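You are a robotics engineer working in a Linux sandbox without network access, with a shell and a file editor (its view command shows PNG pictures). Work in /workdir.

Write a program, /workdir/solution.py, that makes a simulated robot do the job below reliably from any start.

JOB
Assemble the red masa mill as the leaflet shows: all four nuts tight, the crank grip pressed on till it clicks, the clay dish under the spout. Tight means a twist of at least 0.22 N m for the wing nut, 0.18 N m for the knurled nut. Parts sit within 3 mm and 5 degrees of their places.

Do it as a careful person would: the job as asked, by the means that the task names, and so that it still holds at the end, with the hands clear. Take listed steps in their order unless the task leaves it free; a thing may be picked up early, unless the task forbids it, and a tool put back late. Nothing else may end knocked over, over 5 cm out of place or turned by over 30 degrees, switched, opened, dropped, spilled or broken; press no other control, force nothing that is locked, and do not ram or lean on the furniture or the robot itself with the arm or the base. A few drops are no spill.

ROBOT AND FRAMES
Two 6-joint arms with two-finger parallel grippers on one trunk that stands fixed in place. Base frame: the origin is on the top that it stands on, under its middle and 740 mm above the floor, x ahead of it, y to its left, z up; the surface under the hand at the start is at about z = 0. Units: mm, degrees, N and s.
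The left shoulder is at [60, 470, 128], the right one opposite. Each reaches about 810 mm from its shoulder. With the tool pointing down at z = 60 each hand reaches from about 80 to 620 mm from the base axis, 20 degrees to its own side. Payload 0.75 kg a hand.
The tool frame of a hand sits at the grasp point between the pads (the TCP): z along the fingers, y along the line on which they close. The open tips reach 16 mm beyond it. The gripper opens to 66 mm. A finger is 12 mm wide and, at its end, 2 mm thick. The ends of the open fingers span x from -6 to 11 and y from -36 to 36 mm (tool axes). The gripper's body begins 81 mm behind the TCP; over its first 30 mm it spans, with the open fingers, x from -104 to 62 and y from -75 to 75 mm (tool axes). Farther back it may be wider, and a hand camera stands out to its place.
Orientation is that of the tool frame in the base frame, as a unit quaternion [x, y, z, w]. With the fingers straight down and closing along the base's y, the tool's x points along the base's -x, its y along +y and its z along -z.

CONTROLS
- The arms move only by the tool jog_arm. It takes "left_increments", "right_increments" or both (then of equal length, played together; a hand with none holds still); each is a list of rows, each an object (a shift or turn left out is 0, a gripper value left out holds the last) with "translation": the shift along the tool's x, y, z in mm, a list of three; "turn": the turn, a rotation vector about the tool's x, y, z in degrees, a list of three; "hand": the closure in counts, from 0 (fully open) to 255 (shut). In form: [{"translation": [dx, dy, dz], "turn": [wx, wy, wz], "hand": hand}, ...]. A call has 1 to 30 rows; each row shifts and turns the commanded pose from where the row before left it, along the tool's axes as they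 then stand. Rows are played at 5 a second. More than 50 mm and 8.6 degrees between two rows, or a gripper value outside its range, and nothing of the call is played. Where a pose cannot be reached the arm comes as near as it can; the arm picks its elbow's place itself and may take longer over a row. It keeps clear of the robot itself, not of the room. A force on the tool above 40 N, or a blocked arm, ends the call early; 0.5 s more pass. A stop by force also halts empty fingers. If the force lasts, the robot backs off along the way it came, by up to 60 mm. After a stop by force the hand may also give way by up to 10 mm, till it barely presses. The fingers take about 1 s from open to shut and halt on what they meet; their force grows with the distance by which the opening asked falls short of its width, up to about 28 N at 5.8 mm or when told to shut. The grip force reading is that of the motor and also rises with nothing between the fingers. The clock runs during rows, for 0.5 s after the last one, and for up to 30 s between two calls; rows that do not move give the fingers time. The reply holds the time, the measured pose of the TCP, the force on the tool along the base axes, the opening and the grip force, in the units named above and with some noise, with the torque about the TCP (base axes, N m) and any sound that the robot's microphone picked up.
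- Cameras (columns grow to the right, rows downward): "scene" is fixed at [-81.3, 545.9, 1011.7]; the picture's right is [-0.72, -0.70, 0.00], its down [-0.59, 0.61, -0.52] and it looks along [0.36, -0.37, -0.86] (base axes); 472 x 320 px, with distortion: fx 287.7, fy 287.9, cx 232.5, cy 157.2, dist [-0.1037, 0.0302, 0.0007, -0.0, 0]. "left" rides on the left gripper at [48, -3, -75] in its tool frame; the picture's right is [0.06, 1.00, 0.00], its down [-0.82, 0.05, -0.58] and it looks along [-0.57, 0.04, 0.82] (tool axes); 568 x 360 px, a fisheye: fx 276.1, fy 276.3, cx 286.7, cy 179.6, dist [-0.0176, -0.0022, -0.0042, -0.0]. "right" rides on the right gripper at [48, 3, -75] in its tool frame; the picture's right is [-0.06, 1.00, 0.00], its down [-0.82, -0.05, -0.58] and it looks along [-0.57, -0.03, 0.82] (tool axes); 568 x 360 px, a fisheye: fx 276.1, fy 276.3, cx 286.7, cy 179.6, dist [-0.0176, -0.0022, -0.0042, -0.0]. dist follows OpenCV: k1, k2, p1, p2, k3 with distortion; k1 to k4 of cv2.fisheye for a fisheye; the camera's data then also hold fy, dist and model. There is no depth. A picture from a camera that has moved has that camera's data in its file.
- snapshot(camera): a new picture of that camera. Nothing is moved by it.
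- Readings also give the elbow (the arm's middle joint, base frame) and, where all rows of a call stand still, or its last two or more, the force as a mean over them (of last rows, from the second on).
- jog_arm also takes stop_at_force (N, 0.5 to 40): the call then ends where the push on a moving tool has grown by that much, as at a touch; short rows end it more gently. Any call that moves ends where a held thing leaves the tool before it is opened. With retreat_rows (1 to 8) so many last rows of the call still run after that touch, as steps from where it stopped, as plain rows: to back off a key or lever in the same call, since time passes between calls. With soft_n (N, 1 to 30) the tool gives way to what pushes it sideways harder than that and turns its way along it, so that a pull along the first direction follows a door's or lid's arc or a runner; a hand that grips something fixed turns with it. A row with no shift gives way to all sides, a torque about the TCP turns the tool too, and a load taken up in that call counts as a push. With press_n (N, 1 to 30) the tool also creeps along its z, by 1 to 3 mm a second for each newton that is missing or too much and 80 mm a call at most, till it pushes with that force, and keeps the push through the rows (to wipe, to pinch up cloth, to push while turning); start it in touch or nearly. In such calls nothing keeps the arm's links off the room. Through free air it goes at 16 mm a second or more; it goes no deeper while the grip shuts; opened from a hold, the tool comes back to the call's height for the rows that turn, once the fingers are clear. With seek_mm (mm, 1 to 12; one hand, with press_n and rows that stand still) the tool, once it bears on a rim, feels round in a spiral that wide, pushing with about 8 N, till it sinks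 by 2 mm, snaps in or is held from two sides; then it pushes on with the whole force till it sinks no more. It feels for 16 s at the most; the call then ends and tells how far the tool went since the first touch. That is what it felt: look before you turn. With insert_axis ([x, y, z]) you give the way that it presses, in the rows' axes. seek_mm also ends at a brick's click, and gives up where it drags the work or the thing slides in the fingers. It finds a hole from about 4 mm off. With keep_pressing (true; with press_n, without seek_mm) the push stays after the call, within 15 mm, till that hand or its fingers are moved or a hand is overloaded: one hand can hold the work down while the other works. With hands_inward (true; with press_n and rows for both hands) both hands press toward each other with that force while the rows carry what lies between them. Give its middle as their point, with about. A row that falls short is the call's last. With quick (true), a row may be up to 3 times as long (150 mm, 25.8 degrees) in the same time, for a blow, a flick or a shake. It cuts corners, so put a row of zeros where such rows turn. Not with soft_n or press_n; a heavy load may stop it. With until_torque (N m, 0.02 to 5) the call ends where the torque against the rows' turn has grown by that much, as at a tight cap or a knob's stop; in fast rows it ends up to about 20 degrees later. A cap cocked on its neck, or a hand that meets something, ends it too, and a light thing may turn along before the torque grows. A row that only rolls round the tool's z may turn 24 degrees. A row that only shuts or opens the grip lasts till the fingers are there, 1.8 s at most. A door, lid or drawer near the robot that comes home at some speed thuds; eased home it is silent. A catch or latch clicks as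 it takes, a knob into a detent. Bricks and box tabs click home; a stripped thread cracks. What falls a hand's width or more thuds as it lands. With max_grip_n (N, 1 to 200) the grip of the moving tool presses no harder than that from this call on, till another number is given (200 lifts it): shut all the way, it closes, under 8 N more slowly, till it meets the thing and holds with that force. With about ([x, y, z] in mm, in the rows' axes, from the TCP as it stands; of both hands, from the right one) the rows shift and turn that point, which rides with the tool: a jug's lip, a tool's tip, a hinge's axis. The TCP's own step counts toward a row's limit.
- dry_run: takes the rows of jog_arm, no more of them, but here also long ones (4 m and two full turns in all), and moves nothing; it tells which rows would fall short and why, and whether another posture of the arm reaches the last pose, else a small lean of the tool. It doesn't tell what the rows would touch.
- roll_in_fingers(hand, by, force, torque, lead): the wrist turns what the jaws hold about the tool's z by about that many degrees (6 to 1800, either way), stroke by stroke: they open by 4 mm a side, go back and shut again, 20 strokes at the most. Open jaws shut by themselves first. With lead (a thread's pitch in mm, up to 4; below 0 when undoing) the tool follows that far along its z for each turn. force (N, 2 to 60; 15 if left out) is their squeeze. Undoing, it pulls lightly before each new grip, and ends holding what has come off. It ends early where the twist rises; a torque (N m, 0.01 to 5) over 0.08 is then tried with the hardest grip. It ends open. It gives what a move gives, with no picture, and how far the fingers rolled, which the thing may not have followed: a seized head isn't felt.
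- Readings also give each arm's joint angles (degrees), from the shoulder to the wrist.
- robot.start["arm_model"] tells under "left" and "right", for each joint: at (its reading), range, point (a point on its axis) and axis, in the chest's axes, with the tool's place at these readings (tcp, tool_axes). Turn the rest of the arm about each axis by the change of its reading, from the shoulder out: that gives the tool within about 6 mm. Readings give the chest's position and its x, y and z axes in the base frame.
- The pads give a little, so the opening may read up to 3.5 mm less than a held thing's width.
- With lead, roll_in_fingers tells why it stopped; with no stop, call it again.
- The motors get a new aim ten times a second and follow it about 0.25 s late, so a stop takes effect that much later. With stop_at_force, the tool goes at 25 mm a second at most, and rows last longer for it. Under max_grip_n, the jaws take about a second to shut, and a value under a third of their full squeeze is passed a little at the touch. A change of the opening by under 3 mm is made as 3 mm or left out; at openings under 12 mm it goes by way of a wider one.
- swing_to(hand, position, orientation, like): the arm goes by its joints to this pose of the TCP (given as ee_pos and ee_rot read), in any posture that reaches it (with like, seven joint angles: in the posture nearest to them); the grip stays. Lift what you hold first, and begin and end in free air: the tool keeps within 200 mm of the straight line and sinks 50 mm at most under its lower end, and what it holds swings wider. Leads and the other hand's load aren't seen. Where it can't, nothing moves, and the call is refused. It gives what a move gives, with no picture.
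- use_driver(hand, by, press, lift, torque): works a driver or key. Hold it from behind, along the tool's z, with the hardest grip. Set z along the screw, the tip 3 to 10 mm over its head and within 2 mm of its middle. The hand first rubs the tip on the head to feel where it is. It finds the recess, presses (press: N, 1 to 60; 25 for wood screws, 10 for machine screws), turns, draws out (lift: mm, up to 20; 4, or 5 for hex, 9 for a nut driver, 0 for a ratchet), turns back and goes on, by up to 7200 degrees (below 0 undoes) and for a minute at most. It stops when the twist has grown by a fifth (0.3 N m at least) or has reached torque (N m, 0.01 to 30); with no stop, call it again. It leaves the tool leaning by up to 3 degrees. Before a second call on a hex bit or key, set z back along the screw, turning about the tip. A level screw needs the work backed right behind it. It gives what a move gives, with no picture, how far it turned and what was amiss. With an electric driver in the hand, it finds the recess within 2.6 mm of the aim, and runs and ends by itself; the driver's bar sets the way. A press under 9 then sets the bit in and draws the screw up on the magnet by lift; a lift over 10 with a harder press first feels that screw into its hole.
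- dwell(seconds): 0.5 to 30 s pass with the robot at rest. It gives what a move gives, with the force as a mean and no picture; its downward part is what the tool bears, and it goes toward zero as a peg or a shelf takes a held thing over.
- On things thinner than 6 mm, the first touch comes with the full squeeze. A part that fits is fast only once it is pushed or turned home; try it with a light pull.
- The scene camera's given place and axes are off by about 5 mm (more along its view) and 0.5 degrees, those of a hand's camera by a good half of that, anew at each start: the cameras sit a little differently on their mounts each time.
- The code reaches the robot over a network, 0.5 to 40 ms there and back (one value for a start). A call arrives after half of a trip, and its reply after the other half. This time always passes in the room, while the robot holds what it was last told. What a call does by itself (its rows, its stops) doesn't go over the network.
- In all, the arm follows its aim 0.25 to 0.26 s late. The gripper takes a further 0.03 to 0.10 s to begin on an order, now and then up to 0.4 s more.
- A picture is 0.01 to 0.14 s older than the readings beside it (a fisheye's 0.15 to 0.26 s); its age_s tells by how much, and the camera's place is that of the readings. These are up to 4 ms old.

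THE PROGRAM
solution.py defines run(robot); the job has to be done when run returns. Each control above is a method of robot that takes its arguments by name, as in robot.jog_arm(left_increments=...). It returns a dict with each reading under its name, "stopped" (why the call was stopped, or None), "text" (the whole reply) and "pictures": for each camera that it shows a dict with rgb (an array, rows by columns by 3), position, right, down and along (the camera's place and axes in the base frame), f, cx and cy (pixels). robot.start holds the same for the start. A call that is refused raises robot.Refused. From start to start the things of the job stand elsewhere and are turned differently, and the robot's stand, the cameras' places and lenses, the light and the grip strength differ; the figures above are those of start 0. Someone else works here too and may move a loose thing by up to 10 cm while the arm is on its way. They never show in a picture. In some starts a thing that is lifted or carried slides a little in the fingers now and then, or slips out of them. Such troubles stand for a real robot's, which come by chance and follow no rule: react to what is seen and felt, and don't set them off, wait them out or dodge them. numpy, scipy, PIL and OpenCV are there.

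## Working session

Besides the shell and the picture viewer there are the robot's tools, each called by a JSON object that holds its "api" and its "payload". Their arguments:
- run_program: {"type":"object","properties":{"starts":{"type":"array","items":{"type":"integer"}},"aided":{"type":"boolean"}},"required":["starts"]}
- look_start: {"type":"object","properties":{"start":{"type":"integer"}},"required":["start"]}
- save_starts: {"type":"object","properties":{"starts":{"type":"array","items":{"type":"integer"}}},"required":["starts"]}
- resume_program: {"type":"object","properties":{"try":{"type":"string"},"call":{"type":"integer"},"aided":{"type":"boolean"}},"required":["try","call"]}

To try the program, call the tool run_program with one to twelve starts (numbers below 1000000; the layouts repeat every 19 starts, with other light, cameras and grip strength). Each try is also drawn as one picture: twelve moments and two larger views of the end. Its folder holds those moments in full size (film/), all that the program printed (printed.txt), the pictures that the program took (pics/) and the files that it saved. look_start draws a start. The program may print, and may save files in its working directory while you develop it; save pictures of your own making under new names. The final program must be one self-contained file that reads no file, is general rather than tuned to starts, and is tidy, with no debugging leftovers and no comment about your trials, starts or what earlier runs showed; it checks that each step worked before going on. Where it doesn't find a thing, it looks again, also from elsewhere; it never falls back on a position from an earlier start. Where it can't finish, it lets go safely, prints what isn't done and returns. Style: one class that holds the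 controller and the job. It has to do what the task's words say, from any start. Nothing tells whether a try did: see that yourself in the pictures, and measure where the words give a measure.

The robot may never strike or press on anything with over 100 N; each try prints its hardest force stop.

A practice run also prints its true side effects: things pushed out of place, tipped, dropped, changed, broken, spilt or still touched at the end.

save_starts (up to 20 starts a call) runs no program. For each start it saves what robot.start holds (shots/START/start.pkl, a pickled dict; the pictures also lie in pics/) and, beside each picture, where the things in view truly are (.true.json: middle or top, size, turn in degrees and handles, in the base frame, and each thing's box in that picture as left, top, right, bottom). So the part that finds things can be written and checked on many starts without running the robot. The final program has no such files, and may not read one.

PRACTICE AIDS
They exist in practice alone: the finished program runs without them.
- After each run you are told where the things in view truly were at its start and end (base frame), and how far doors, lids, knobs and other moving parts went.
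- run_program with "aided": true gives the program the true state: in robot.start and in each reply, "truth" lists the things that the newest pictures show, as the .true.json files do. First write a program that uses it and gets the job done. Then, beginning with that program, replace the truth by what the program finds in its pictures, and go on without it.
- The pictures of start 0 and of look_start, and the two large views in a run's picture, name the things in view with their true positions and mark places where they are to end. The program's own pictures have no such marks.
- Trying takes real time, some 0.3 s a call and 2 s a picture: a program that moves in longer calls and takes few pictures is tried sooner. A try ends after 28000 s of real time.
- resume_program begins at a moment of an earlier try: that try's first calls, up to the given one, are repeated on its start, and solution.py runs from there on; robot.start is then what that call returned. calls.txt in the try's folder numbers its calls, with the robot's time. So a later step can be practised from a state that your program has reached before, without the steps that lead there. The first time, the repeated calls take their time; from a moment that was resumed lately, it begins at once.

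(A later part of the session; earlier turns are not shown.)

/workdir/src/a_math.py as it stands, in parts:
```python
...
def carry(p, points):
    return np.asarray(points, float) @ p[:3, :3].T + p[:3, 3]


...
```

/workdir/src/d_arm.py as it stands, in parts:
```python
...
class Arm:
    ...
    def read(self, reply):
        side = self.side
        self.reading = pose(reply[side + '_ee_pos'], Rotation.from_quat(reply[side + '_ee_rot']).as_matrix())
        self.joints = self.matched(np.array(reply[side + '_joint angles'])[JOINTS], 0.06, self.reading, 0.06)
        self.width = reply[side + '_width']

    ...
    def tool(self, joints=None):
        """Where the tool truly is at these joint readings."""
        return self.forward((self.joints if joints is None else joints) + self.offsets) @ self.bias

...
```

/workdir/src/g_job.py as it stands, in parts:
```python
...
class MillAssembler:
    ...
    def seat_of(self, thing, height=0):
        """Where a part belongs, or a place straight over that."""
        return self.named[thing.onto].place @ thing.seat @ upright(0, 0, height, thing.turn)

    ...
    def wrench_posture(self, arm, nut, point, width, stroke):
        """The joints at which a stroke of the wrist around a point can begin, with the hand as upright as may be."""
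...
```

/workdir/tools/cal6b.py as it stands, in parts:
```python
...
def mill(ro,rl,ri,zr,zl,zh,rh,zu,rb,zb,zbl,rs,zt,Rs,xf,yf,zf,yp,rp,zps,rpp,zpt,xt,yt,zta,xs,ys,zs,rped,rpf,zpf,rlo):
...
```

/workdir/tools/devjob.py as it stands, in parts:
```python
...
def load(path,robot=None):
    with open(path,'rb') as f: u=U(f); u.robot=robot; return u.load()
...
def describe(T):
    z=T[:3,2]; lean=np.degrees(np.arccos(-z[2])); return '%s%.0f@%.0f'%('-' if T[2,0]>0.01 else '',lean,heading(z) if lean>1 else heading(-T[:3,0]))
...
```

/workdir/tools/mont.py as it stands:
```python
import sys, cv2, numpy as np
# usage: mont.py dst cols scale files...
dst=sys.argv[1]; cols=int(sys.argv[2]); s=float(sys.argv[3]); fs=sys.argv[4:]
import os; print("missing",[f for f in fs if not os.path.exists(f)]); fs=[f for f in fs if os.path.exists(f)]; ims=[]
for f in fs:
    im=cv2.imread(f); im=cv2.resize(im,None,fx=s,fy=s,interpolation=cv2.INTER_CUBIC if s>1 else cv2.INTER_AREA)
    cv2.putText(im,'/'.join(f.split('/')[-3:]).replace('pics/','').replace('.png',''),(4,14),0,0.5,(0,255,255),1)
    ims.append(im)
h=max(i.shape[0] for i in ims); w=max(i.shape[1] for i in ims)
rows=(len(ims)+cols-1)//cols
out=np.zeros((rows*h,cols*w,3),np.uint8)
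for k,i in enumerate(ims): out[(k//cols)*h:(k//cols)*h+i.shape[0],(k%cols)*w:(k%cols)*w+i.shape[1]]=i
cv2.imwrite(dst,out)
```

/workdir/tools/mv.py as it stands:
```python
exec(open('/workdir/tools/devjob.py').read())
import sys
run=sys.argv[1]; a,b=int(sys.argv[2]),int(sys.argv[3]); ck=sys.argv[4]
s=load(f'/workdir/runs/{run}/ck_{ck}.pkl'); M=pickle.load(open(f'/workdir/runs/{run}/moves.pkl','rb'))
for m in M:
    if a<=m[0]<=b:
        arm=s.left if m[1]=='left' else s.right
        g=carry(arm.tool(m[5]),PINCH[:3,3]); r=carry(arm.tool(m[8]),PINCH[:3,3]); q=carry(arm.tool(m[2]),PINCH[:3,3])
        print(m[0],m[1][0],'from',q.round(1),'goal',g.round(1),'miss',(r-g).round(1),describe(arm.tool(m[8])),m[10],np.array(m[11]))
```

View /workdir/v/m.png

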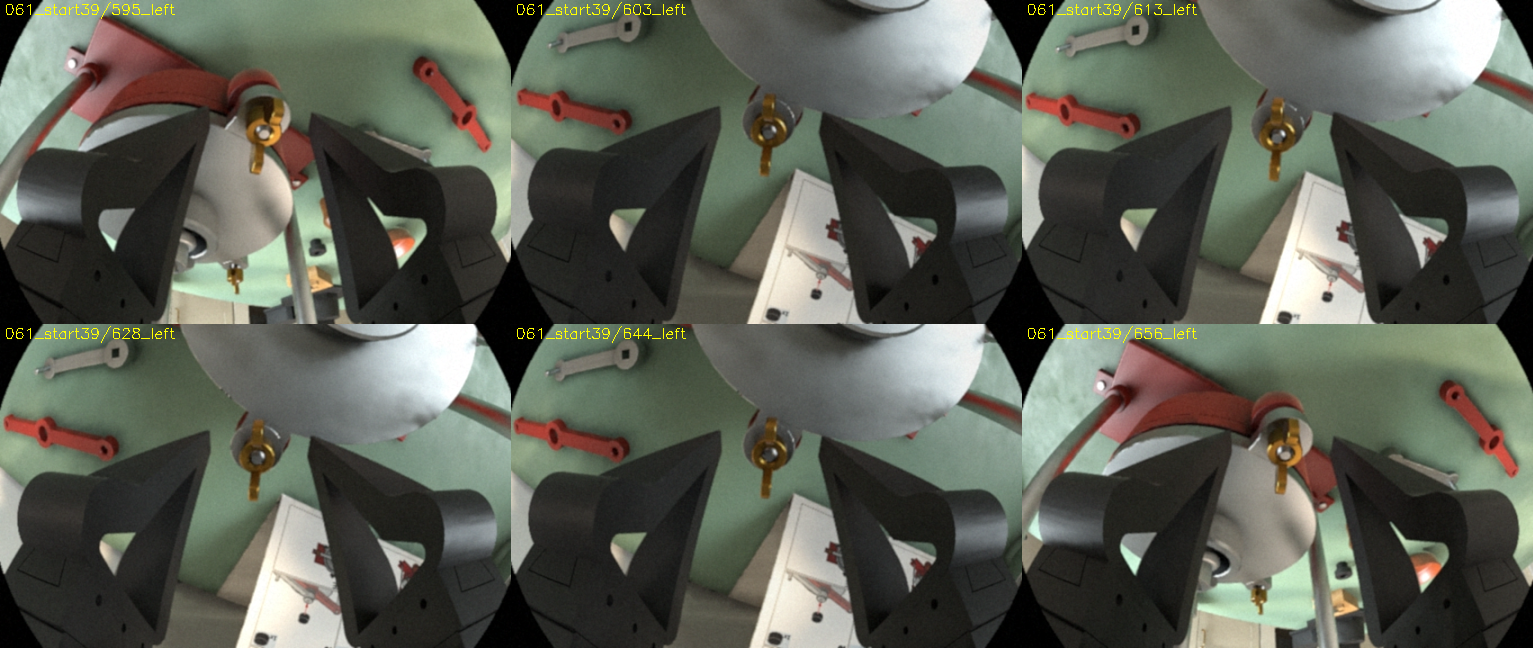

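```bash
cd /workdir; for n in 31 33 43 32 34 35 36 37 39; do echo "== $n"; a=$(grep -o "ck 26 call [0-9]*" runs/061_start$n/out.txt | cut -d' ' -f4); b=$(grep -o "ck 27 call [0-9]*" runs/061_start$n/out.txt | cut -d' ' -f4); awk -v a=$a -v b=$b '{n=substr($1,2)+0; if(n>a && n<=b && ($3=="stroke" || ($3=="fit" && $6=="crank"))) print}' runs/061_start$n/log.txt | sed -e 's/  */ /g; s/stroke 0 //' | cut -d' ' -f3- | cut -c1-90 | tr '\n' ';'; echo; done
```

```text
== 31
fit 956 r crank OK sup 0.57 n 258 sur 0.9 d [ 0.5 -0.3 1.2 -0.5 0.5 0.5] dist 223;T 0.04 by 214 q6 -164 w 26.1 [ 3.6 -2.6 7.8];T 0.05 by 214 q6 -164 w 26.1 [ 4.7 -3.3 4.7];T 0.05 by 213 q6 -164 w 26.1 [0.4 1.1 0.1];T 0.08 by 213 q6 -164 w 26.1 [ 3. -2.2 6.5];T 0.04 by 214 q6 -164 w 26.1 [ 4.7 -3.3 6. ];T 0.09 by 214 q6 -164 w 26.1 [ 6.5 -6.8 7.2];T 0.09 by 213 q6 -164 w 26.1 [ 3.9 -2.5 3.2];T 0.16 by 212 q6 -163 w 26.1 [ 2.3 -1.2 6.2];T 0.31 by 89 q6 -40 w 28.1 [-1.4 2. -1.2];T 0.31 by 108 q6 -59 w 28.1 [-0.9 0.8 3.1];fit 1057 l crank OK sup 0.53 n 367 sur 2.3 d [ 0.6 -0.9 -0.2 0.4 2.3 -0.9] dist 135;fit 1058 r crank OK sup 0.60 n 220 sur 1.7 d [ 0.9 -0.4 0.6 -0.1 0.5 -0. ] dist 205;
== 33
fit 1137 r crank OK sup 0.47 n 257 sur 1.4 d [ 0.3 -0.7 0.7 -1. 1.3 -0.1] dist 218;T 0.03 by 214 q6 -164 w 26.6 [ 0.5 -0.4 0.8];T 0.11 by 214 q6 -164 w 25.9 [ 1.3 -0.7 0.5];T 0.07 by 213 q6 -164 w 25.6 [ 0.5 -0.7 2. ];T 0.09 by 213 q6 -164 w 25.9 [ 2.2 -1.9 1.5];T 0.06 by 213 q6 -164 w 25.9 [ 2.1 -2.3 1.9];T 0.10 by 213 q6 -163 w 25.9 [ 2.5 -4.2 2.2];T 0.10 by 213 q6 -164 w 25.9 [-1.5 -0.3 -0.8];T 0.33 by 72 q6 -23 w 27.0 [-0.7 -0.8 -0.2];T 0.33 by 72 q6 -23 w 27.0 [ 1.8 -1.5 -0.9];fit 1232 l crank OK sup 0.61 n 360 sur 3.4 d [-0.1 1.9 -0.3 1.5 2.7 -1.7] dist 138;fit 1233 r crank OK sup 0.37 n 213 sur 1.9 d [-0.2 -1.1 1.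 0.1 0.4 0.3] dist 205;
== 43
fit 1223 r crank OK sup 0.47 n 264 sur 0.7 d [ 0.6 0.2 0.1 -0.1 -0.5 -1.6] dist 225;T 0.02 by 214 q6 -164 w 26.0 [ 1.3 -4.1 7. ];T 0.01 by 213 q6 -164 w 26.0 [ 2.9 -4. 4.6];T 0.07 by 214 q6 -164 w 26.0 [ 0.5 -2.5 2.2];T 0.03 by 213 q6 -164 w 26.0 [ 1.4 -2.4 2.7];T 0.07 by 214 q6 -164 w 26.0 [ 3.8 -3.9 2.1];T 0.04 by 214 q6 -164 w 26.0 [ 1.7 -2.8 3. ];T 0.03 by 213 q6 -164 w 26.4 [ 0.6 -2.3 0. ];T 0.34 by 88 q6 -39 w 27.3 [-0.3 -0.2 5.7];T 0.34 by 84 q6 -34 w 27.0 [-0.5 1.3 3. ];fit 1316 l crank OK sup 0.56 n 398 sur 3.3 d [-0.3 -0.5 -0.4 2.6 2.9 -0.7] dist 137;fit 1317 r crank OK sup 0.41 n 203 sur 1.1 d [-0.3 0.2 0.7 0.3 0. -0.2] dist 215;
== 32
fit 1230 r crank OK sup 0.51 n 258 sur 1.4 d [ 0.4 -0.9 -0.3 -0.6 0.3 1.1] dist 230;T 0.07 by 214 q6 -164 w 26.0 [ 2.7 -1.1 0.2];T 0.05 by 214 q6 -164 w 26.0 [ 4.2 -4.9 7.2];T 0.06 by 213 q6 -164 w 26.4 [0.8 0.9 0.8];T 0.06 by 213 q6 -164 w 26.0 [-0.2 1.3 -0.2];T 0.06 by 213 q6 -164 w 26.0 [ 1.3 -1. 0.9];T 0.01 by 213 q6 -164 w 26.0 [ 3.7 -2.5 4.9];T 0.05 by 213 q6 -164 w 26.0 [ 2.6 -2.2 6.2];T 0.04 by 213 q6 -164 w 26.0 [ 4.1 -2.4 3.2];T 0.08 by 214 q6 -164 w 26.4 [ 0.1 0.1 -0.5];T 0.15 by 214 q6 -165 w 26.4 [ 3.1 -3.4 4.5];T 0.38 by 104 q6 -54 w 28.2 [ 2.6 -1.5 8.1];T 0.34 by 100 q6 -51 w 27.9 [0.2 0.8 6.8];fit 1368 l crank OK sup 0.52 n 392 sur 0.4 d [-0.2 -0.1 0.5 0.3 0.3 -0.8] dist 135;fit 1369 r crank OK sup 0.50 n 210 sur 2.6 d [-0.1 -1. -0.2 0.9 -0.1 -0.1] dist 214;
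== 34
fit 1116 r crank OK sup 0.57 n 256 sur 1.0 d [ 0.5 -0.5 0.7 -0.9 -0.8 -0.1] dist 228;T 0.11 by 214 q6 -164 w 25.9 [-4.6 7. 5.4];T 0.06 by 213 q6 -164 w 25.8 [1. 1.8 6.9];T 0.08 by 214 q6 -164 w 25.9 [ 3.2 -1.6 9.3];T 0.05 by 213 q6 -164 w 25.9 [0.2 0.5 1.7];T 0.07 by 214 q6 -164 w 25.9 [0.6 0.5 7.7];T 0.03 by 214 q6 -164 w 25.9 [-3.2 4.1 -1.6];T 0.04 by 213 q6 -164 w 25.9 [-1.3 1.4 7.4];T 0.00 by 213 q6 -164 w 25.9 [-3.5 3.2 1.5];T 0.07 by 213 q6 -164 w 26.1 [-4.9 3.8 -0.7];T 0.17 by 213 q6 -163 w 25.8 [-2.5 4. 7.6];T 0.34 by 68 q6 -18 w 25.9 [-1.9 4.2 0.9];T 0.41 by 40 q6 10 w 26.1 [-0.8 2.6 -1.1];fit 1221 l crank OK sup 0.66 n 230 sur 1.7 d [-0.8 0.9 -0.4 -0.3 -0.5 -2.5] dist 141;fit 1222 r crank OK sup 0.53 n 211 sur 1.6 d [-0. 0.2 0.3 -0.4 -0. 0.4] dist 214;
== 35
fit 1273 r crank OK sup 0.53 n 254 sur 1.3 d [-0.2 0.5 0.5 1.5 0.5 -1.3] dist 233;T 0.02 by 214 q6 -164 w 25.8 [ 4.1 -3.9 6.9];T 0.08 by 213 q6 -164 w 25.8 [ 2.4 -2.3 6.2];T 0.05 by 214 q6 -164 w 26.1 [ 3.4 -3.9 7.5];T 0.07 by 213 q6 -164 w 25.8 [ 2.1 -1.3 7. ];T 0.07 by 214 q6 -164 w 25.8 [ 4.2 -4.4 1.5];T 0.05 by 213 q6 -164 w 25.8 [ 3.4 -2.8 1.7];T 0.11 by 213 q6 -164 w 25.8 [ 2.4 -2.9 5.8];T 0.26 by 146 q6 -97 w 27.9 [ 3.6 -2.6 6.9];T 0.08 by 213 q6 -164 w 25.8 [ 1.8 -0.9 6.7];T 0.29 by 109 q6 -60 w 28.2 [ 4. -1.5 9. ];T 0.24 by 214 q6 -165 w 26.1 [ 5. -2.2 0.6];T 0.36 by 39 q6 10 w 25.8 [ 1. 1.3 -0.2];T 0.42 by 46 q6 4 w 25.8 [-0.2 2.3 0.2];fit 1425 l crank OK sup 0.65 n 117 sur 2.3 d [ 1. -0.2 1.6 -0.3 1.2 -0.7] dist 142;fit 1426 r crank OK sup 0.49 n 213 sur 2.4 d [-0.1 0.1 -0.5 -0.3 0.9 2.4] dist 224;
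== 36
fit 1037 r crank OK sup 0.48 n 246 sur 1.3 d [-0.2 -0.7 0.6 0.3 -0.1 -3. ] dist 228;T 0.07 by 214 q6 -164 w 25.8 [ 1.8 -2.4 7.1];T 0.05 by 213 q6 -164 w 25.8 [ 2. -1.8 4.2];T 0.10 by 213 q6 -164 w 25.9 [ 1.8 -1. 1.9];T 0.09 by 213 q6 -164 w 25.8 [ 1.3 -2. 4.8];T 0.07 by 213 q6 -164 w 25.9 [ 3.1 -4.2 7.5];T 0.07 by 213 q6 -164 w 25.8 [ 1.9 -1.8 4.2];T 0.00 by 213 q6 -164 w 26.2 [ 2.3 -3.6 7.7];T 0.35 by 97 q6 -48 w 27.0 [0.6 1. 6.1];T 0.04 by 213 q6 -164 w 25.9 [ 1.7 -1.8 2.9];T 0.33 by 123 q6 -74 w 28.0 [1.2 0.8 4.8];T 0.32 by 113 q6 -64 w 28.0 [ 0.8 -2.4 10.1];fit 1155 l crank OK sup 0.58 n 396 sur 2.1 d [ 0.8 -0.8 0.7 -1.1 1.8 1. ] dist 131;fit 1156 r crank OK sup 0.43 n 207 sur 2.1 d [ 0.6 -0.4 -0.6 0.5 0. -0.3] dist 211;
== 37
fit 1068 r crank OK sup 0.45 n 259 sur 0.8 d [ 0.8 -0.1 -0.1 0.4 0. -0.1] dist 226;T 0.07 by 214 q6 -164 w 25.6 [ 1. -0.4 3.7];T 0.09 by 214 q6 -164 w 25.9 [ 3.4 -4.1 8. ];T 0.04 by 213 q6 -164 w 25.8 [ 0.2 -0.2 2.2];T 0.04 by 213 q6 -164 w 26.1 [ 3.3 -1.6 5.2];T 0.08 by 213 q6 -164 w 25.9 [ 0.5 0.1 -0.3];T 0.06 by 213 q6 -164 w 26.1 [ 1.7 -2.1 5. ];T 0.05 by 213 q6 -164 w 26.1 [ 3.1 -3.5 7.1];T 0.01 by 214 q6 -164 w 26.1 [ 1.8 -1.6 4.7];T 0.16 by 215 q6 -165 w 26.2 [ 0.3 -1.5 0.4];T 0.09 by 214 q6 -164 w 26.2 [ 1.4 -0.5 4.4];T 0.38 by 53 q6 -3 w 25.8 [-0.2 0.1 0.1];T 0.34 by 48 q6 2 w 25.9 [1.5 0.6 0.4];fit 1172 l crank OK sup 0.58 n 105 sur 1.3 d [ 0.2 -0.8 -0.5 0.1 -0.6 -0.3] dist 133;fit 1173 r crank OK sup 0.45 n 223 sur 0.8 d [-0. -0.2 0.4 -0. -0.6 -0.5] dist 210;
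== 39
fit 1330 r crank OK sup 0.46 n 248 sur 1.0 d [ 0. -0. -0.4 0.5 -1. 1.3] dist 234;T 0.02 by 214 q6 -164 w 27.0 [-0.3 0.8 4.4];T 0.08 by 213 q6 -164 w 27.0 [-1.7 3. 0. ];T 0.03 by 213 q6 -164 w 27.0 [ 3.1 -2. 7.7];T 0.02 by 213 q6 -164 w 25.8 [1.8 0. 4.5];T 0.05 by 213 q6 -164 w 25.8 [0.8 1.1 7.9];T 0.09 by 213 q6 -164 w 25.8 [-0.5 1.5 5.2];T 0.07 by 213 q6 -164 w 25.8 [-1.7 2.7 2.1];T 0.07 by 213 q6 -164 w 25.8 [0.1 1.1 5.5];T 0.08 by 213 q6 -164 w 25.8 [0. 0.9 7.8];T 0.17 by 213 q6 -163 w 25.8 [-1. 3.1 2.4];T 0.33 by 84 q6 -35 w 26.2 [-3. 1.4 2.6];T 0.37 by 41 q6 7 w 25.8 [ 0.6 1.7 -0.1];fit 1443 l crank OK sup 0.66 n 140 sur 2.3 d [-1.4 0.8 -0.3 -0. -0.7 -1.9] dist 145;fit 1444 r crank OK sup 0.49 n 213 sur 2.5 d [-0.6 -0.4 1. 0.1 -0.2 1.1] dist 217;
```

```bash
cd /workdir; for n in 33 36 37; do echo "== $n"; a=$(grep -o "ck 26 call [0-9]*" runs/061_start$n/out.txt | cut -d' ' -f4); b=$(grep -o "ck 27 call [0-9]*" runs/061_start$n/out.txt | cut -d' ' -f4); python tools/mv.py 061_start$n $a $b 27 | grep " l " | sed -e 's/  */ /g' | tail -9 | cut -c1-130; done; grep -A3 -h "VERDICT" runs/061_start3[26]/out.txt | cut -c1-200; ls runs/061_start33/film
```

```text
== 33
1172 l from [389.3 92.7 228.3] goal [395.8 91.3 233.1] miss [ 0.9 -0. 3.2] 9@-43 None [ 3.9 -4.5 2. ]
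1173 l from [396.7 91.2 236.3] goal [395.8 91.2 232.9] miss [ 0.4 0.6 -1.8] 8@-42 None [-0.2 -0.2 0.7]
1179 l from [388.7 94.2 229.7] goal [395.8 91.3 232.6] miss [ 0.1 -0.1 0.2] 11@-43 None [ 1.8 -2. -0.2]
1185 l from [388.2 92.9 227.4] goal [395.8 91.3 232.1] miss [-0.3 -0. -0.4] 12@-42 None [ 0.6 -1. -0.9]
1191 l from [388.8 92.9 226.3] goal [395.8 91.3 231.6] miss [-1. 0.5 -0.2] 14@-42 None [ 0.1 -0.6 -1.4]
1197 l from [389.7 92.9 226.1] goal [395.7 91.3 231.1] miss [ 0.6 -0.2 2.2] 17@-43 None [ 2.2 -2. 1.5]
1203 l from [388.5 93.1 223.7] goal [395.7 91.3 230.7] miss [-0.5 -0.4 -0.6] 18@-43 None [ 2.8 -2.4 0.9]
1216 l from [390.3 90.2 223.1] goal [395.7 91.3 230.1] miss [-1. -0.7 -0.2] 19@-44 None [ 2.3 -2.9 0.1]
1229 l from [393.9 92.8 224.5] goal [388.5 98. 247.3] miss [-0.6 0.1 -2. ] 18@-44 None [-0.5 0.1 -1.4]
== 36
1073 l from [394. 87.3 232.6] goal [393.7 88.9 232.2] miss [ 1.2 -0.2 -0.2] 10@-43 None [ 1.2 -1.1 1.5]
1079 l from [387.7 91. 229. ] goal [393.8 89. 231.8] miss [-0.7 0.8 1.1] 12@-41 None [ 1.3 -1.3 -1.6]
1085 l from [386.5 91.5 229.5] goal [393.8 89. 231.3] miss [-0.1 -1. -0.2] 14@-41 None [-0.1 -0.5 1.3]
1091 l from [387.8 91.4 225.4] goal [393.8 89. 230.9] miss [-0.3 0.8 2.1] 16@-41 None [ 1.9 -2.6 0.2]
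1097 l from [386.9 92.3 229.8] goal [393.8 89. 230.3] miss [-0.8 0.6 -1.6] 17@-40 None [-2.4 3.8 -1.8]
1108 l from [388.6 88.6 226.7] goal [393.8 89. 229.8] miss [0.1 0.7 0.8] 17@-39 None [ 2.4 -2.6 -0.7]
1114 l from [387.5 91. 225.1] goal [393.8 89. 229.4] miss [-0.1 0.9 -0.5] 19@-40 None [-0.6 -0.8 -1.2]
1134 l from [388.6 88.2 227.2] goal [393.7 89. 228.8] miss [ 0.2 0.4 -0.8] 20@-39 None [-0.9 0.8 -1.6]
1152 l from [392.9 90.2 228.9] goal [388.1 94.3 245.8] miss [-0.8 0.2 -1.7] 20@-40 None [ 0.2 0.7 -2.8]
== 37
1110 l from [388. 91.4 229.9] goal [393.7 91.7 231.7] miss [ 0.4 -1. -0.2] 11@-49 None [-0.1 -0.3 -1.3]
1116 l from [386.9 92.2 228.5] goal [393.7 91.7 231.2] miss [ 1.1 -0. 0. ] 13@-50 None [ 1.7 -2.9 -0.6]
1122 l from [386.7 92.4 228.2] goal [393.7 91.7 230.7] miss [ 0.2 -0.8 0.7] 15@-49 None [ 2.1 -3.7 1. ]
1128 l from [387.8 91.2 226.2] goal [393.7 91.7 230.2] miss [ 0.5 0.3 -0.8] 16@-49 None [ 0.8 -1.5 1. ]
1134 l from [386.4 92.6 226.4] goal [393.7 91.7 229.7] miss [-0.8 -1. 0.7] 17@-49 None [ 1.1 -1.2 -0.9]
1147 l from [386.2 92.1 225.9] goal [393.7 91.7 229.2] miss [ 0.1 -0.5 0.9] 19@-49 None [ 1.3 -2.6 0.3]
1153 l from [386.6 92.7 225.1] goal [393.7 91.7 228.7] miss [-0.1 0.1 1.1] 20@-49 None [ 1.4 -1.4 -0.1]
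1161 l from [389.3 90.9 226.7] goal [393.7 91.7 228.6] miss [-0.2 -0. -0.6] 20@-50 None [ 0.9 0. -0.8]
1169 l from [392.8 93. 226.4] goal [387.4 99.3 249. ] miss [-0.8 -0.1 -3.6] 20@-49 None [-0.1 -0.1 -1.9]
VERDICT []
--
VERDICT []
00_0s.png
01_44s.png
02_120s.png
03_214s.png
04_339s.png
05_536s.png
06_789s.png
07_977s.png
08_1202s.png
09_1571s.png
10_1930s.png
11_2218s.png
```

```bash
cd /workdir; for n in 34 37; do echo "== $n"; grep -n "passed its limit" runs/061_start$n/log.txt | cut -c1-150; l=$(grep -n "passed its limit" runs/061_start$n/log.txt | head -1 | cut -d: -f1); sed -n "$((l-9)),$((l+2))p" runs/061_start$n/log.txt | cut -c1-130; done
```

```text
== 34
499:[649 1182s] jog_arm stopped in row 4 (left hand): the force on the tool passed its limit at 42 N (the readings are from after the stop); the comma
504:[656 1202s] jog_arm stopped in row 2 (left hand): the force on the tool passed its limit at 44 N (the readings are from after the stop); the comma
[628 1146s] stroke 0 T 0.25 by 188 q6 -143 w 12.6 [-11.1  10.   11.1]
[628 1146s] #  twist 0.25 by 188 w 12.6
[629 1147s] swing_to None {} 
[633 1150s] fit 633 l mill OK sup 0.60 n 355 sur 1.4 d [ 0.1 -0.5  0.3  0.  -0.1  0.2] dist 228
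[633 1150s] fit 633 l wing nut OK sup 0.68 n 161 sur 1.7 d [-0.4 -0.8  2.2 -0.  -0.1  0.1] dist 108
[639 1164s] jog_arm stopped in row 17 (left hand): the held thing left the tool; the commanded pose is now the measured one {"left
[640 1165s] swing_to None {} 
[641 1168s] stroke 0 T 0.00 by 204 q6 -145 w 0.0 [ 1.8 -3.1  5.3]
[642 1168s] swing_to None {} 
[649 1182s] jog_arm stopped in row 4 (left hand): the force on the tool passed its limit at 42 N (the readings are from after the 
[650 1183s] swing_to None {'stops so far': '1, the hardest at 42 N'} stops so far: 1, the hardest at 42 N
[650 1183s] #  RECOVER {'put_back': False} [(9.3, None), (66.0, None)]
== 37
542:[712 1268s] jog_arm stopped in row 1 (left hand): the force on the tool passed its limit at 43 N (the readings are from after the stop); the comma
[690 1232s] swing_to None {} 
[693 1235s] fit 693 l mill OK sup 0.53 n 256 sur 1.0 d [-0.   0.2 -0.   0.1 -0.1  0.1] dist 218
[693 1235s] fit 693 l wing nut OK sup 0.52 n 195 sur 1.5 d [-0.6  0.1  2.1 -0.  -0.1 -0. ] dist 103
[699 1248s] jog_arm stopped in row 22 (left hand): the held thing left the tool; the commanded pose is now the measured one {"left
[700 1249s] swing_to None {} 
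[701 1251s] stroke 0 T 0.07 by 205 q6 -165 w 0.0 [ 3.  -7.9  0.3]
[702 1252s] swing_to None {} 
[710 1265s] fit 710 l mill OK sup 0.47 n 230 sur 0.9 d [ 0.2  0.4 -0.1 -0.1  0.1  0.1] dist 227
[710 1265s] fit 710 l wing nut OK sup 0.56 n 156 sur 1.2 d [-0.5  0.2  1.3  0.1  0.   0.1] dist 114
[712 1268s] jog_arm stopped in row 1 (left hand): the force on the tool passed its limit at 43 N (the readings are from after the 
[713 1269s] swing_to None {'stops so far': '1, the hardest at 43 N'} stops so far: 1, the hardest at 43 N
[713 1269s] #  RECOVER {'put_back': False} [(25.1, None), (65.5, None)]
```

```bash
cd /workdir; python - <<'E'
for n,a,b in ((34,630,660),(37,692,716)):
    L=[l.split() for l in open(f'runs/061_start{n}/calls.txt') if l[0].isdigit()]
    T={int(l[0]):(float(l[1]),l[3]) for l in L}
    print(' '.join('%d:%s%.1f'%(i,T[i][1][0:2],T[i][0]-T[i-1][0]) for i in range(a,b)))
E
python tools/mv.py 061_start34 630 660 14 | sed -e 's/  */ /g' | cut -c1-130;  python tools/mv.py 061_start37 692 716 14 | sed -e 's/  */ /g' | cut -c1-130
```

```text
630:jo1.2 631:jo1.5 632:jo0.9 633:sn0.0 634:jo4.0 635:jo1.1 636:jo1.2 637:jo0.9 638:jo0.9 639:jo6.1 640:sw0.7 641:jo2.4 642:sw0.7 643:jo5.5 644:jo1.4 645:jo1.3 646:jo1.4 647:jo1.3 648:jo1.3 649:jo1.5 650:sw1.3 651:sw0.7 652:jo6.4 653:jo1.0 654:sw0.8 655:jo0.7 656:jo8.9 657:sw0.7 658:sw0.7 659:jo6.4
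692:jo1.5 693:sn0.0 694:jo3.9 695:jo0.9 696:jo1.1 697:jo0.9 698:jo0.9 699:jo6.0 700:sw0.8 701:jo1.7 702:sw0.8 703:jo1.3 704:jo1.9 705:jo2.0 706:jo1.9 707:jo1.9 708:jo2.0 709:jo1.9 710:sn0.0 711:jo2.6 712:jo0.8 713:sw0.8 714:sw0.7 715:jo1.8
631 l from [355.5 163.4 111.6] goal [361.7 160.3 116.7] miss [ 1.1 -1.6 1.8] -21@-18 None [ 0.3 -1.1 -1.3]
632 l from [362.8 158.7 118.5] goal [361.9 160.4 116.7] miss [ 0.5 -0.5 0.4] -21@-16 None [-1.1 0.7 0.3]
636 l from [354.4 163. 112.7] goal [357.7 163. 110.9] miss [ 1.2 0.7 -1.4] 20@-16 None [-2.2 2.6 0.3]
637 l from [358.9 163.7 109.5] goal [357.7 163. 111. ] miss [0.7 0.2 0.6] 21@-16 None [ 1.5 -1.3 -1.2]
644 l from [359.1 161.6 122.1] goal [361.4 159.8 116.7] miss [-2.3 1.7 5.5] -22@-16 None [-15.7 13.5 7.8]
645 l from [359.1 161.5 122.2] goal [361.4 159.8 116.7] miss [-2.3 1.6 5.6] -22@-16 None [-19. 18.5 10.5]
646 l from [359.1 161.4 122.2] goal [361.4 159.8 116.7] miss [-2.3 1.6 5.6] -22@-16 None [-23.7 20.3 14. ]
647 l from [359.1 161.4 122.2] goal [361.4 159.8 116.7] miss [-2.3 1.6 5.6] -22@-16 None [-21.9 20.6 17.2]
648 l from [359.1 161.4 122.2] goal [361.4 159.8 116.7] miss [-2.4 1.6 5.5] -22@-16 None [-23.6 21.4 21.1]
653 l from [359. 161.7 122.2] goal [352.7 163.5 138.9] miss [ 5.5 -1.5 -15.8] -21@-16 None [ 14.2 -10.2 -32.2]
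660 l from [357.4 162.5 126.2] goal [353.3 163.5 137.5] miss [ 1.6 -3.9 -4. ] -20@-14 None [ 0.5 0.4 -1.6]
692 l from [349.6 167.5 112.9] goal [355.4 162.9 117.4] miss [ 0.1 0.9 -1.2] -23@-13 None [ 0.1 -0.9 -1.9]
696 l from [349.8 166.5 116.6] goal [350.3 165.1 111.1] miss [ 0. -0.9 -0.6] 23@-15 None [-1.6 1.3 0.2]
697 l from [350.3 164.2 110.6] goal [350.4 165.1 111.2] miss [ 0.5 -0.6 -0.3] 23@-15 None [ 1.5 -1.5 -1. ]
704 l from [344.4 151.8 123.1] goal [354.7 163.2 117.4] miss [ -9.6 -10.9 5.8] -25@-20 None [-11.2 -5. 14. ]
705 l from [345.1 152.3 123.2] goal [354.7 163.1 117.4] miss [ -9.6 -10.9 5.9] -25@-20 None [-10.2 -6.8 13.6]
706 l from [345.1 152.3 123.3] goal [354.7 163.2 117.4] miss [ -9.5 -10.7 6. ] -25@-21 None [-13.1 -5.7 13.7]
707 l from [345.2 152.5 123.4] goal [354.7 163.2 117.4] miss [ -9.4 -10.6 6.1] -25@-21 None [-11.9 -7.8 14.1]
708 l from [345.3 152.6 123.5] goal [354.7 163.2 117.4] miss [ -9.3 -10.5 6.3] -24@-21 None [-15.1 -7. 17.6]
709 l from [345.5 152.7 123.7] goal [354.8 163.2 117.4] miss [ -9.2 -10.3 6.4] -24@-22 None [-18.4 -7.2 24.1]
716 l from [356.8 161.3 131.2] goal [354.5 162.3 136.7] miss [ 6.1 8.4 -5.9] -24@-17 None [-0.7 0.3 -2. ]
```

```bash
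cd /workdir; cat > /tmp/a.py <<'E'
exec(open('/workdir/tools/devjob.py').read())
s=load('/workdir/runs/061_start46/fail.pkl'); a=s.left
print(a.joints.round(1),a.aim.round(1),a.sag.round(2),describe(a.tool()),carry(a.tool(),PINCH[:3,3]).round(1),s.mill.place[:3,3].round(1))
M=pickle.load(open('/workdir/runs/061_start46/moves.pkl','rb'))
print([(m[0],m[8][2].round()) for m in M[-14:]])
for n in (46,39,35,34,37,31):
    s=load(f'/workdir/runs/061_start{n}/ck_14.pkl'); a=s.left
    for nut in s.things[9:12]:
        p=s.wrench_posture(a,nut,s.seat_of(nut,11)[:3,3],42,220); print(n,p.round(),describe(a.tool(p)))
E
python /tmp/a.py; tail -32 runs/061_start46/log.txt | grep -v "mill OK" | cut -c1-140
```

```text
[535 932s] stroke 18 T 0.12 by 214 q6 -165 w 18.2 [1.8 0.4 1.6]
[537 937s] jog_arm stopped in row 2 (left hand): the held thing left the tool; the commanded pose is now the measured one {"left joints allo
[538 938s] swing_to None {} 
[539 942s] stroke 18 T 0.02 by 212 q6 -164 w 17.7 [3.1 0.8 3.2]
[541 948s] jog_arm stopped in row 5 (left hand): the torque grew by the amount asked; the commanded pose is now the measured one {"left join
[542 948s] swing_to None {} 
[553 962s] stroke 18 T 0.17 by 74 q6 -25 w 19.2 [ 5.4  9.1 -0.5]
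[555 967s] stroke 18 T 0.09 by 172 q6 -164 w 29.9 [ 7.5  4.3 -0.3]
[557 972s] jog_arm stopped in row 5 (left hand): the torque grew by the amount asked; the commanded pose is now the measured one {"left join
[558 973s] swing_to None {} 
[559 974s] stroke 18 T 0.26 by 18 q6 31 w 19.5 [-6.3 12.9  6.2]
[559 974s] #  twist 0.26 by 18 w 19.5
[560 975s] swing_to None {} 
[562 977s] # ck 14 call 562 cpu 165 real 1013
[565 988s] fit 565 l wing nut OK sup 0.46 n 159 sur 1.4 d [-0.6 -1.   0.8  0.1 -0.  -0.2] dist 133
[567 992s] swing_to None {} 
[573 1004s] stroke 0 T 0.00 by 214 q6 -64 w 12.5 [ 3.2 -5.2  7.2]
[574 1004s] swing_to None {} 
[578 1008s] fit 578 l wing nut OK sup 0.42 n 163 sur 2.0 d [-0.1 -1.1  0.5  0.2 -0.  -0. ] dist 108
[584 1022s] stroke 0 T 0.00 by 203 q6 -63 w 12.5 [ 5.5 -3.7  8.4]
[585 1022s] swing_to None {} 
[588 1025s] fit 588 l wing nut OK sup 0.46 n 162 sur 2.0 d [-0.3 -1.  -0.2  0.2 -0.   0. ] dist 110
[595 1041s] stroke 0 T 0.06 by 201 q6 -63 w 12.7 [ 1.2 -1.5  2.7]
[596 1042s] swing_to None {} 
[601 1046s] fit 601 l wing nut OK sup 0.50 n 168 sur 2.3 d [ 0.  -1.2 -0.5  0.1  0.   0. ] dist 111
[611 1062s] jog_arm stopped in row 7 (left hand): the held thing left the tool; the commanded pose is now the measured one {"left joints all
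[612 1062s] swing_to None {} 
[613 1064s] jog_arm None {'left hand out of reach, approached as far as the arm can': 'row 8 (row 8: the arm is stretched; short by 3.0 mm aTraceback (most recent call last):
  File "/tmp/a.py", line 3, in <module>
    print(a.joints.round(1),a.aim.round(1),a.sag.round(2),describe(a.tool()),carry(a.tool(),PINCH[:3,3]).round(1),s.mill.place[:3,3].round(1))
                            ^^^^^^^^^^^
AttributeError: 'NoneType' object has no attribute 'round'
```

```bash
cd /workdir; sed -i 's/a.aim.round(1),//' /tmp/a.py; python /tmp/a.py; python tools/mv.py 061_start46 500 613 14 | sed -e 's/  */ /g' | cut -c1-130 | tail -32; grep -n "ck 1[1-4]\|stroke 18" runs/061_start46/log.txt | cut -c1-80
```

```text
[ 35.6  57.7  11.4  16.7 112.5  29.6] [ 0.05  0.52 -0.71 -0.11  0.47  0.02] -12@-127 [477.9  91.  135.7] [397.3  88.9  -0. ]
[(476, np.float64(107.0)), (477, np.float64(107.0)), (478, np.float64(107.0)), (479, np.float64(107.0)), (480, np.float64(107.0)), (481, np.float64(107.0)), (505, np.float64(108.0)), (506, np.float64(65.0)), (508, np.float64(67.0)), (509, np.float64(68.0)), (510, np.float64(68.0)), (511, np.float64(68.0)), (512, np.float64(68.0)), (562, np.float64(68.0))]
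46 [ 36.  44.  41.  15.  92. 150.] -12@-106
46 [ 52.   7. 103. -15.  61.  50.] 20@-0
46 [60. 30. 67. -8. 74. 50.] 16@-15
39 [ 40.  46.  38.   6.  92. 110.] -8@-119
39 [ 56.   7. 104. -21.  57.  60.] 20@0
39 [ 63.  30.  69. -14.  69.  50.] 16@-15
35 [ 40.  42.  45.   7.  86. 110.] -8@-105
35 [ 56.   6. 105. -19.  56.  50.] 20@0
35 [ 63.  29.  70. -13.  68.  50.] 16@-15
34 [ 37.  46.  39.  12.  93. 120.] -12@-105
34 [ 51.   5. 106. -14.  56.  50.] 20@-15
34 [60. 33. 62. -8. 79. 50.] 12@-15
37 [ 39.  45.  40.   8.  91. 110.] -8@-102
37 [ 52.   5. 107. -15.  53.  50.] 20@-15
37 [59. 30. 67. -6. 72. 50.] 12@-30
31 [ 40.  45.  40.   5.  91. 120.] -8@-106
31 [ 56.   7. 104. -21.  58.  50.] 20@-0
31 [ 63.  30.  68. -15.  71.  50.] 16@-15
505 l from [368.3 175.1 118.7] goal [361.7 177. 135.3] miss [-1.2 1.5 -2.2] -22@-15 None [ 0.3 -0.3 -2.1]
506 l from [360.5 178.5 133.1] goal [342.3 16.8 138.9] miss [-1. 1.2 -0. ] 16@-14 None [-2.9 4. -0.7]
508 l from [341.3 17.8 138.9] goal [349.4 15.7 113.8] miss [-1.7 0.1 -0.5] 16@-14 None [-0.6 0.1 1.8]
509 l from [347.7 15.8 113.3] goal [349.3 15.6 113.8] miss [-0.7 -0.4 -1.8] 16@-15 None [ 1.1 -2. 2. ]
510 l from [348.6 15.3 112.1] goal [349.4 15.7 113.8] miss [-0.8 0.3 1. ] 16@-16 None [ 2. -3.9 0. ]
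511 l from [348.6 15.9 114.8] goal [349.3 15.6 113.8] miss [-0.4 -0.6 1.3] 16@-16 None [-2.4 3.9 -1.5]
512 l from [348.9 15.1 115.1] goal [349.4 15.7 113.8] miss [-0.7 -0.1 0.3] 16@-15 None [-2.2 2.5 -0.6]
562 l from [336.5 17.2 108. ] goal [333.5 17.8 119.6] miss [-1.7 1.5 -2.3] 15@-10 None [ 0.6 1.2 -2.4]
402:[433 697s] # ck 11 call 433 cpu 139 real 795
406:[448 729s] stroke 18 T 0.00 by 46 q6 -65 w 18.2 [-0.1 -0.7 -0.4]
407:[450 736s] stroke 18 T 0.01 by 214 q6 -65 w 18.2 [ 0.9 -1.2 -0.8]
408:[452 742s] stroke 18 T 0.02 by 214 q6 -64 w 18.5 [ 0.6 -2.6  0.1]
409:[454 749s] stroke 18 T 0.02 by 214 q6 -65 w 17.7 [ 3.3 -2.6  1.2]
410:[456 756s] stroke 18 T 0.06 by 214 q6 -65 w 19.0 [-4.3  2.2 -0.3]
411:[458 762s] stroke 18 T 0.00 by 213 q6 -64 w 18.5 [-1.8 -0.6 -0.7]
412:[460 768s] stroke 18 T 0.06 by 213 q6 -64 w 19.2 [-3.7 -1.1 -1. ]
413:[462 774s] stroke 18 T 0.03 by 213 q6 -64 w 19.2 [-3.5 -0.5 -0.3]
414:[464 781s] stroke 18 T 0.02 by 214 q6 -65 w 19.2 [-5.4  3.7 -1.9]
415:[466 787s] stroke 18 T 0.01 by 214 q6 -64 w 18.5 [-0.6 -1.7  2.4]
416:[468 793s] stroke 18 T 0.02 by 214 q6 -64 w 19.5 [ 1.6 -3.1  1.6]
417:[470 796s] # ck 12 call 470 cpu 144 real 866
423:[486 830s] stroke 18 T 0.03 by 153 q6 -144 w 16.6 [ 1.2 -0.9  1.1]
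424:[488 837s] stroke 18 T 0.00 by 214 q6 -144 w 18.7 [ 7.1 -1.8  1.7]
427:[502 857s] stroke 18 T 0.37 by 176 q6 -106 w 17.4 [19.1 -0.3 -0.2]
430:[505 860s] # ck 13 call 505 cpu 156 real 911
434:[515 887s] stroke 18 T 0.06 by 152 q6 -165 w 18.2 [0.6 0.1 0. ]
437:[519 895s] stroke 18 T 0.07 by 213 q6 -164 w 18.2 [ 0.6 -2.8  2.2]
440:[523 904s] stroke 18 T 0.05 by 213 q6 -164 w 18.5 [-0.3  0.  -1.1]
443:[527 912s] stroke 18 T 0.07 by 214 q6 -164 w 17.2 [-0.2 -0.2 -1.1]
446:[531 922s] stroke 18 T 0.18 by 214 q6 -164 w 16.9 [12.4 -5.2  0.1]
449:[535 932s] stroke 18 T 0.12 by 214 q6 -165 w 18.2 [1.8 0.4 1.6]
452:[539 942s] stroke 18 T 0.02 by 212 q6 -164 w 17.7 [3.1 0.8 3.2]
455:[553 962s] stroke 18 T 0.17 by 74 q6 -25 w 19.2 [ 5.4  9.1 -0.5]
456:[555 967s] stroke 18 T 0.09 by 172 q6 -164 w 29.9 [ 7.5  4.3 -0.3]
459:[559 974s] stroke 18 T 0.26 by 18 q6 31 w 19.5 [-6.3 12.9  6.2]
462:[562 977s] # ck 14 call 562 cpu 165 real 1013
```

```bash
cd /workdir; ls runs/061_start33/fits | grep dish | tr '\n' ' '; ls runs/061_start37/fits | grep dish | tr '\n' ' '; f=$(ls runs/061_start33/fits/*dish* | sed -n '1p;2p;$p'; ls runs/061_start33/fits/*dish* | tail -2 | head -1;  ls runs/061_start37/fits/*dish* | tail -7 | head -1; ls runs/061_start37/fits/*dish* | head -3); python tools/mont.py v/m.png 4 0.95 $f; grep -h "inspect" runs/061_start*/out.txt | grep "\[27[0-9]\.\|\[28[0-9]\." | sed -e 's/  */ /g' | cut -c1-150
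```

```text
0011_dish.jpg 0013_dish.jpg 0024_dish.jpg 1285_dish.jpg 1290_dish.jpg 1294_dish.jpg 1295_dish.jpg 1301_dish.jpg 1302_dish.jpg 1310_dish.jpg 1311_dish.jpg 1313_dish.jpg 1314_dish.jpg 1323_dish.jpg 1324_dish.jpg 1326_dish.jpg 1327_dish.jpg 1336_dish.jpg 1337_dish.jpg 1340_dish.jpg 1341_dish.jpg 0011_dish.jpg 0013_dish.jpg 0024_dish.jpg 1227_dish.jpg 1234_dish.jpg 1238_dish.jpg 1239_dish.jpg 1242_dish.jpg 1243_dish.jpg 1248_dish.jpg 1249_dish.jpg 1252_dish.jpg 1253_dish.jpg missing []
[1151 1995s] inspect [-0.4 -0. -0.6 -0.5 0.5 0. ] [([274.0, 91.0], [0.0, 39.0], 56.0, 0)]
[1468 2463s] inspect [-0.2 -2.3 0.5 -0.1 -0.1 0. ] [([276.0, 91.0], [0.0, 39.0], 60.0, 0)]
[1341 2208s] inspect [ 1.6 0.6 -0.3 0.2 0.6 -0. ] [([271.0, 92.0], [0.0, 39.0], 65.0, 0)]
[1446 2407s] inspect [ 1.8 0.7 -0.3 0.3 -0.7 -0. ] [([275.0, 90.0], [0.0, 39.0], -76.0, 0)]
[1513 2421s] inspect [-0.2 0.5 -0.9 -0.2 -0.3 -0. ] [([275.0, 90.0], [0.0, 39.0], 36.0, 0)]
[1265 2167s] inspect [-1.1 -0.3 -0.2 0.4 -0.1 0. ] [([276.0, 91.0], [0.0, 39.0], 88.0, 0)]
[1253 2119s] inspect [ 0.1 0.5 -0.6 -0.3 0.6 0. ] [([274.0, 90.0], [0.0, 39.0], 92.0, 0)]
[1636 2606s] inspect [-0.8 1.1 -0.1 0.3 0.6 -0. ] [([275.0, 90.0], [0.0, 39.0], -155.0, 0)]
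[1409 2327s] inspect [ 0.7 1.7 -0.4 -0.1 0.9 0. ] [([273.0, 88.0], [0.0, 39.0], 54.0, 0)]
```

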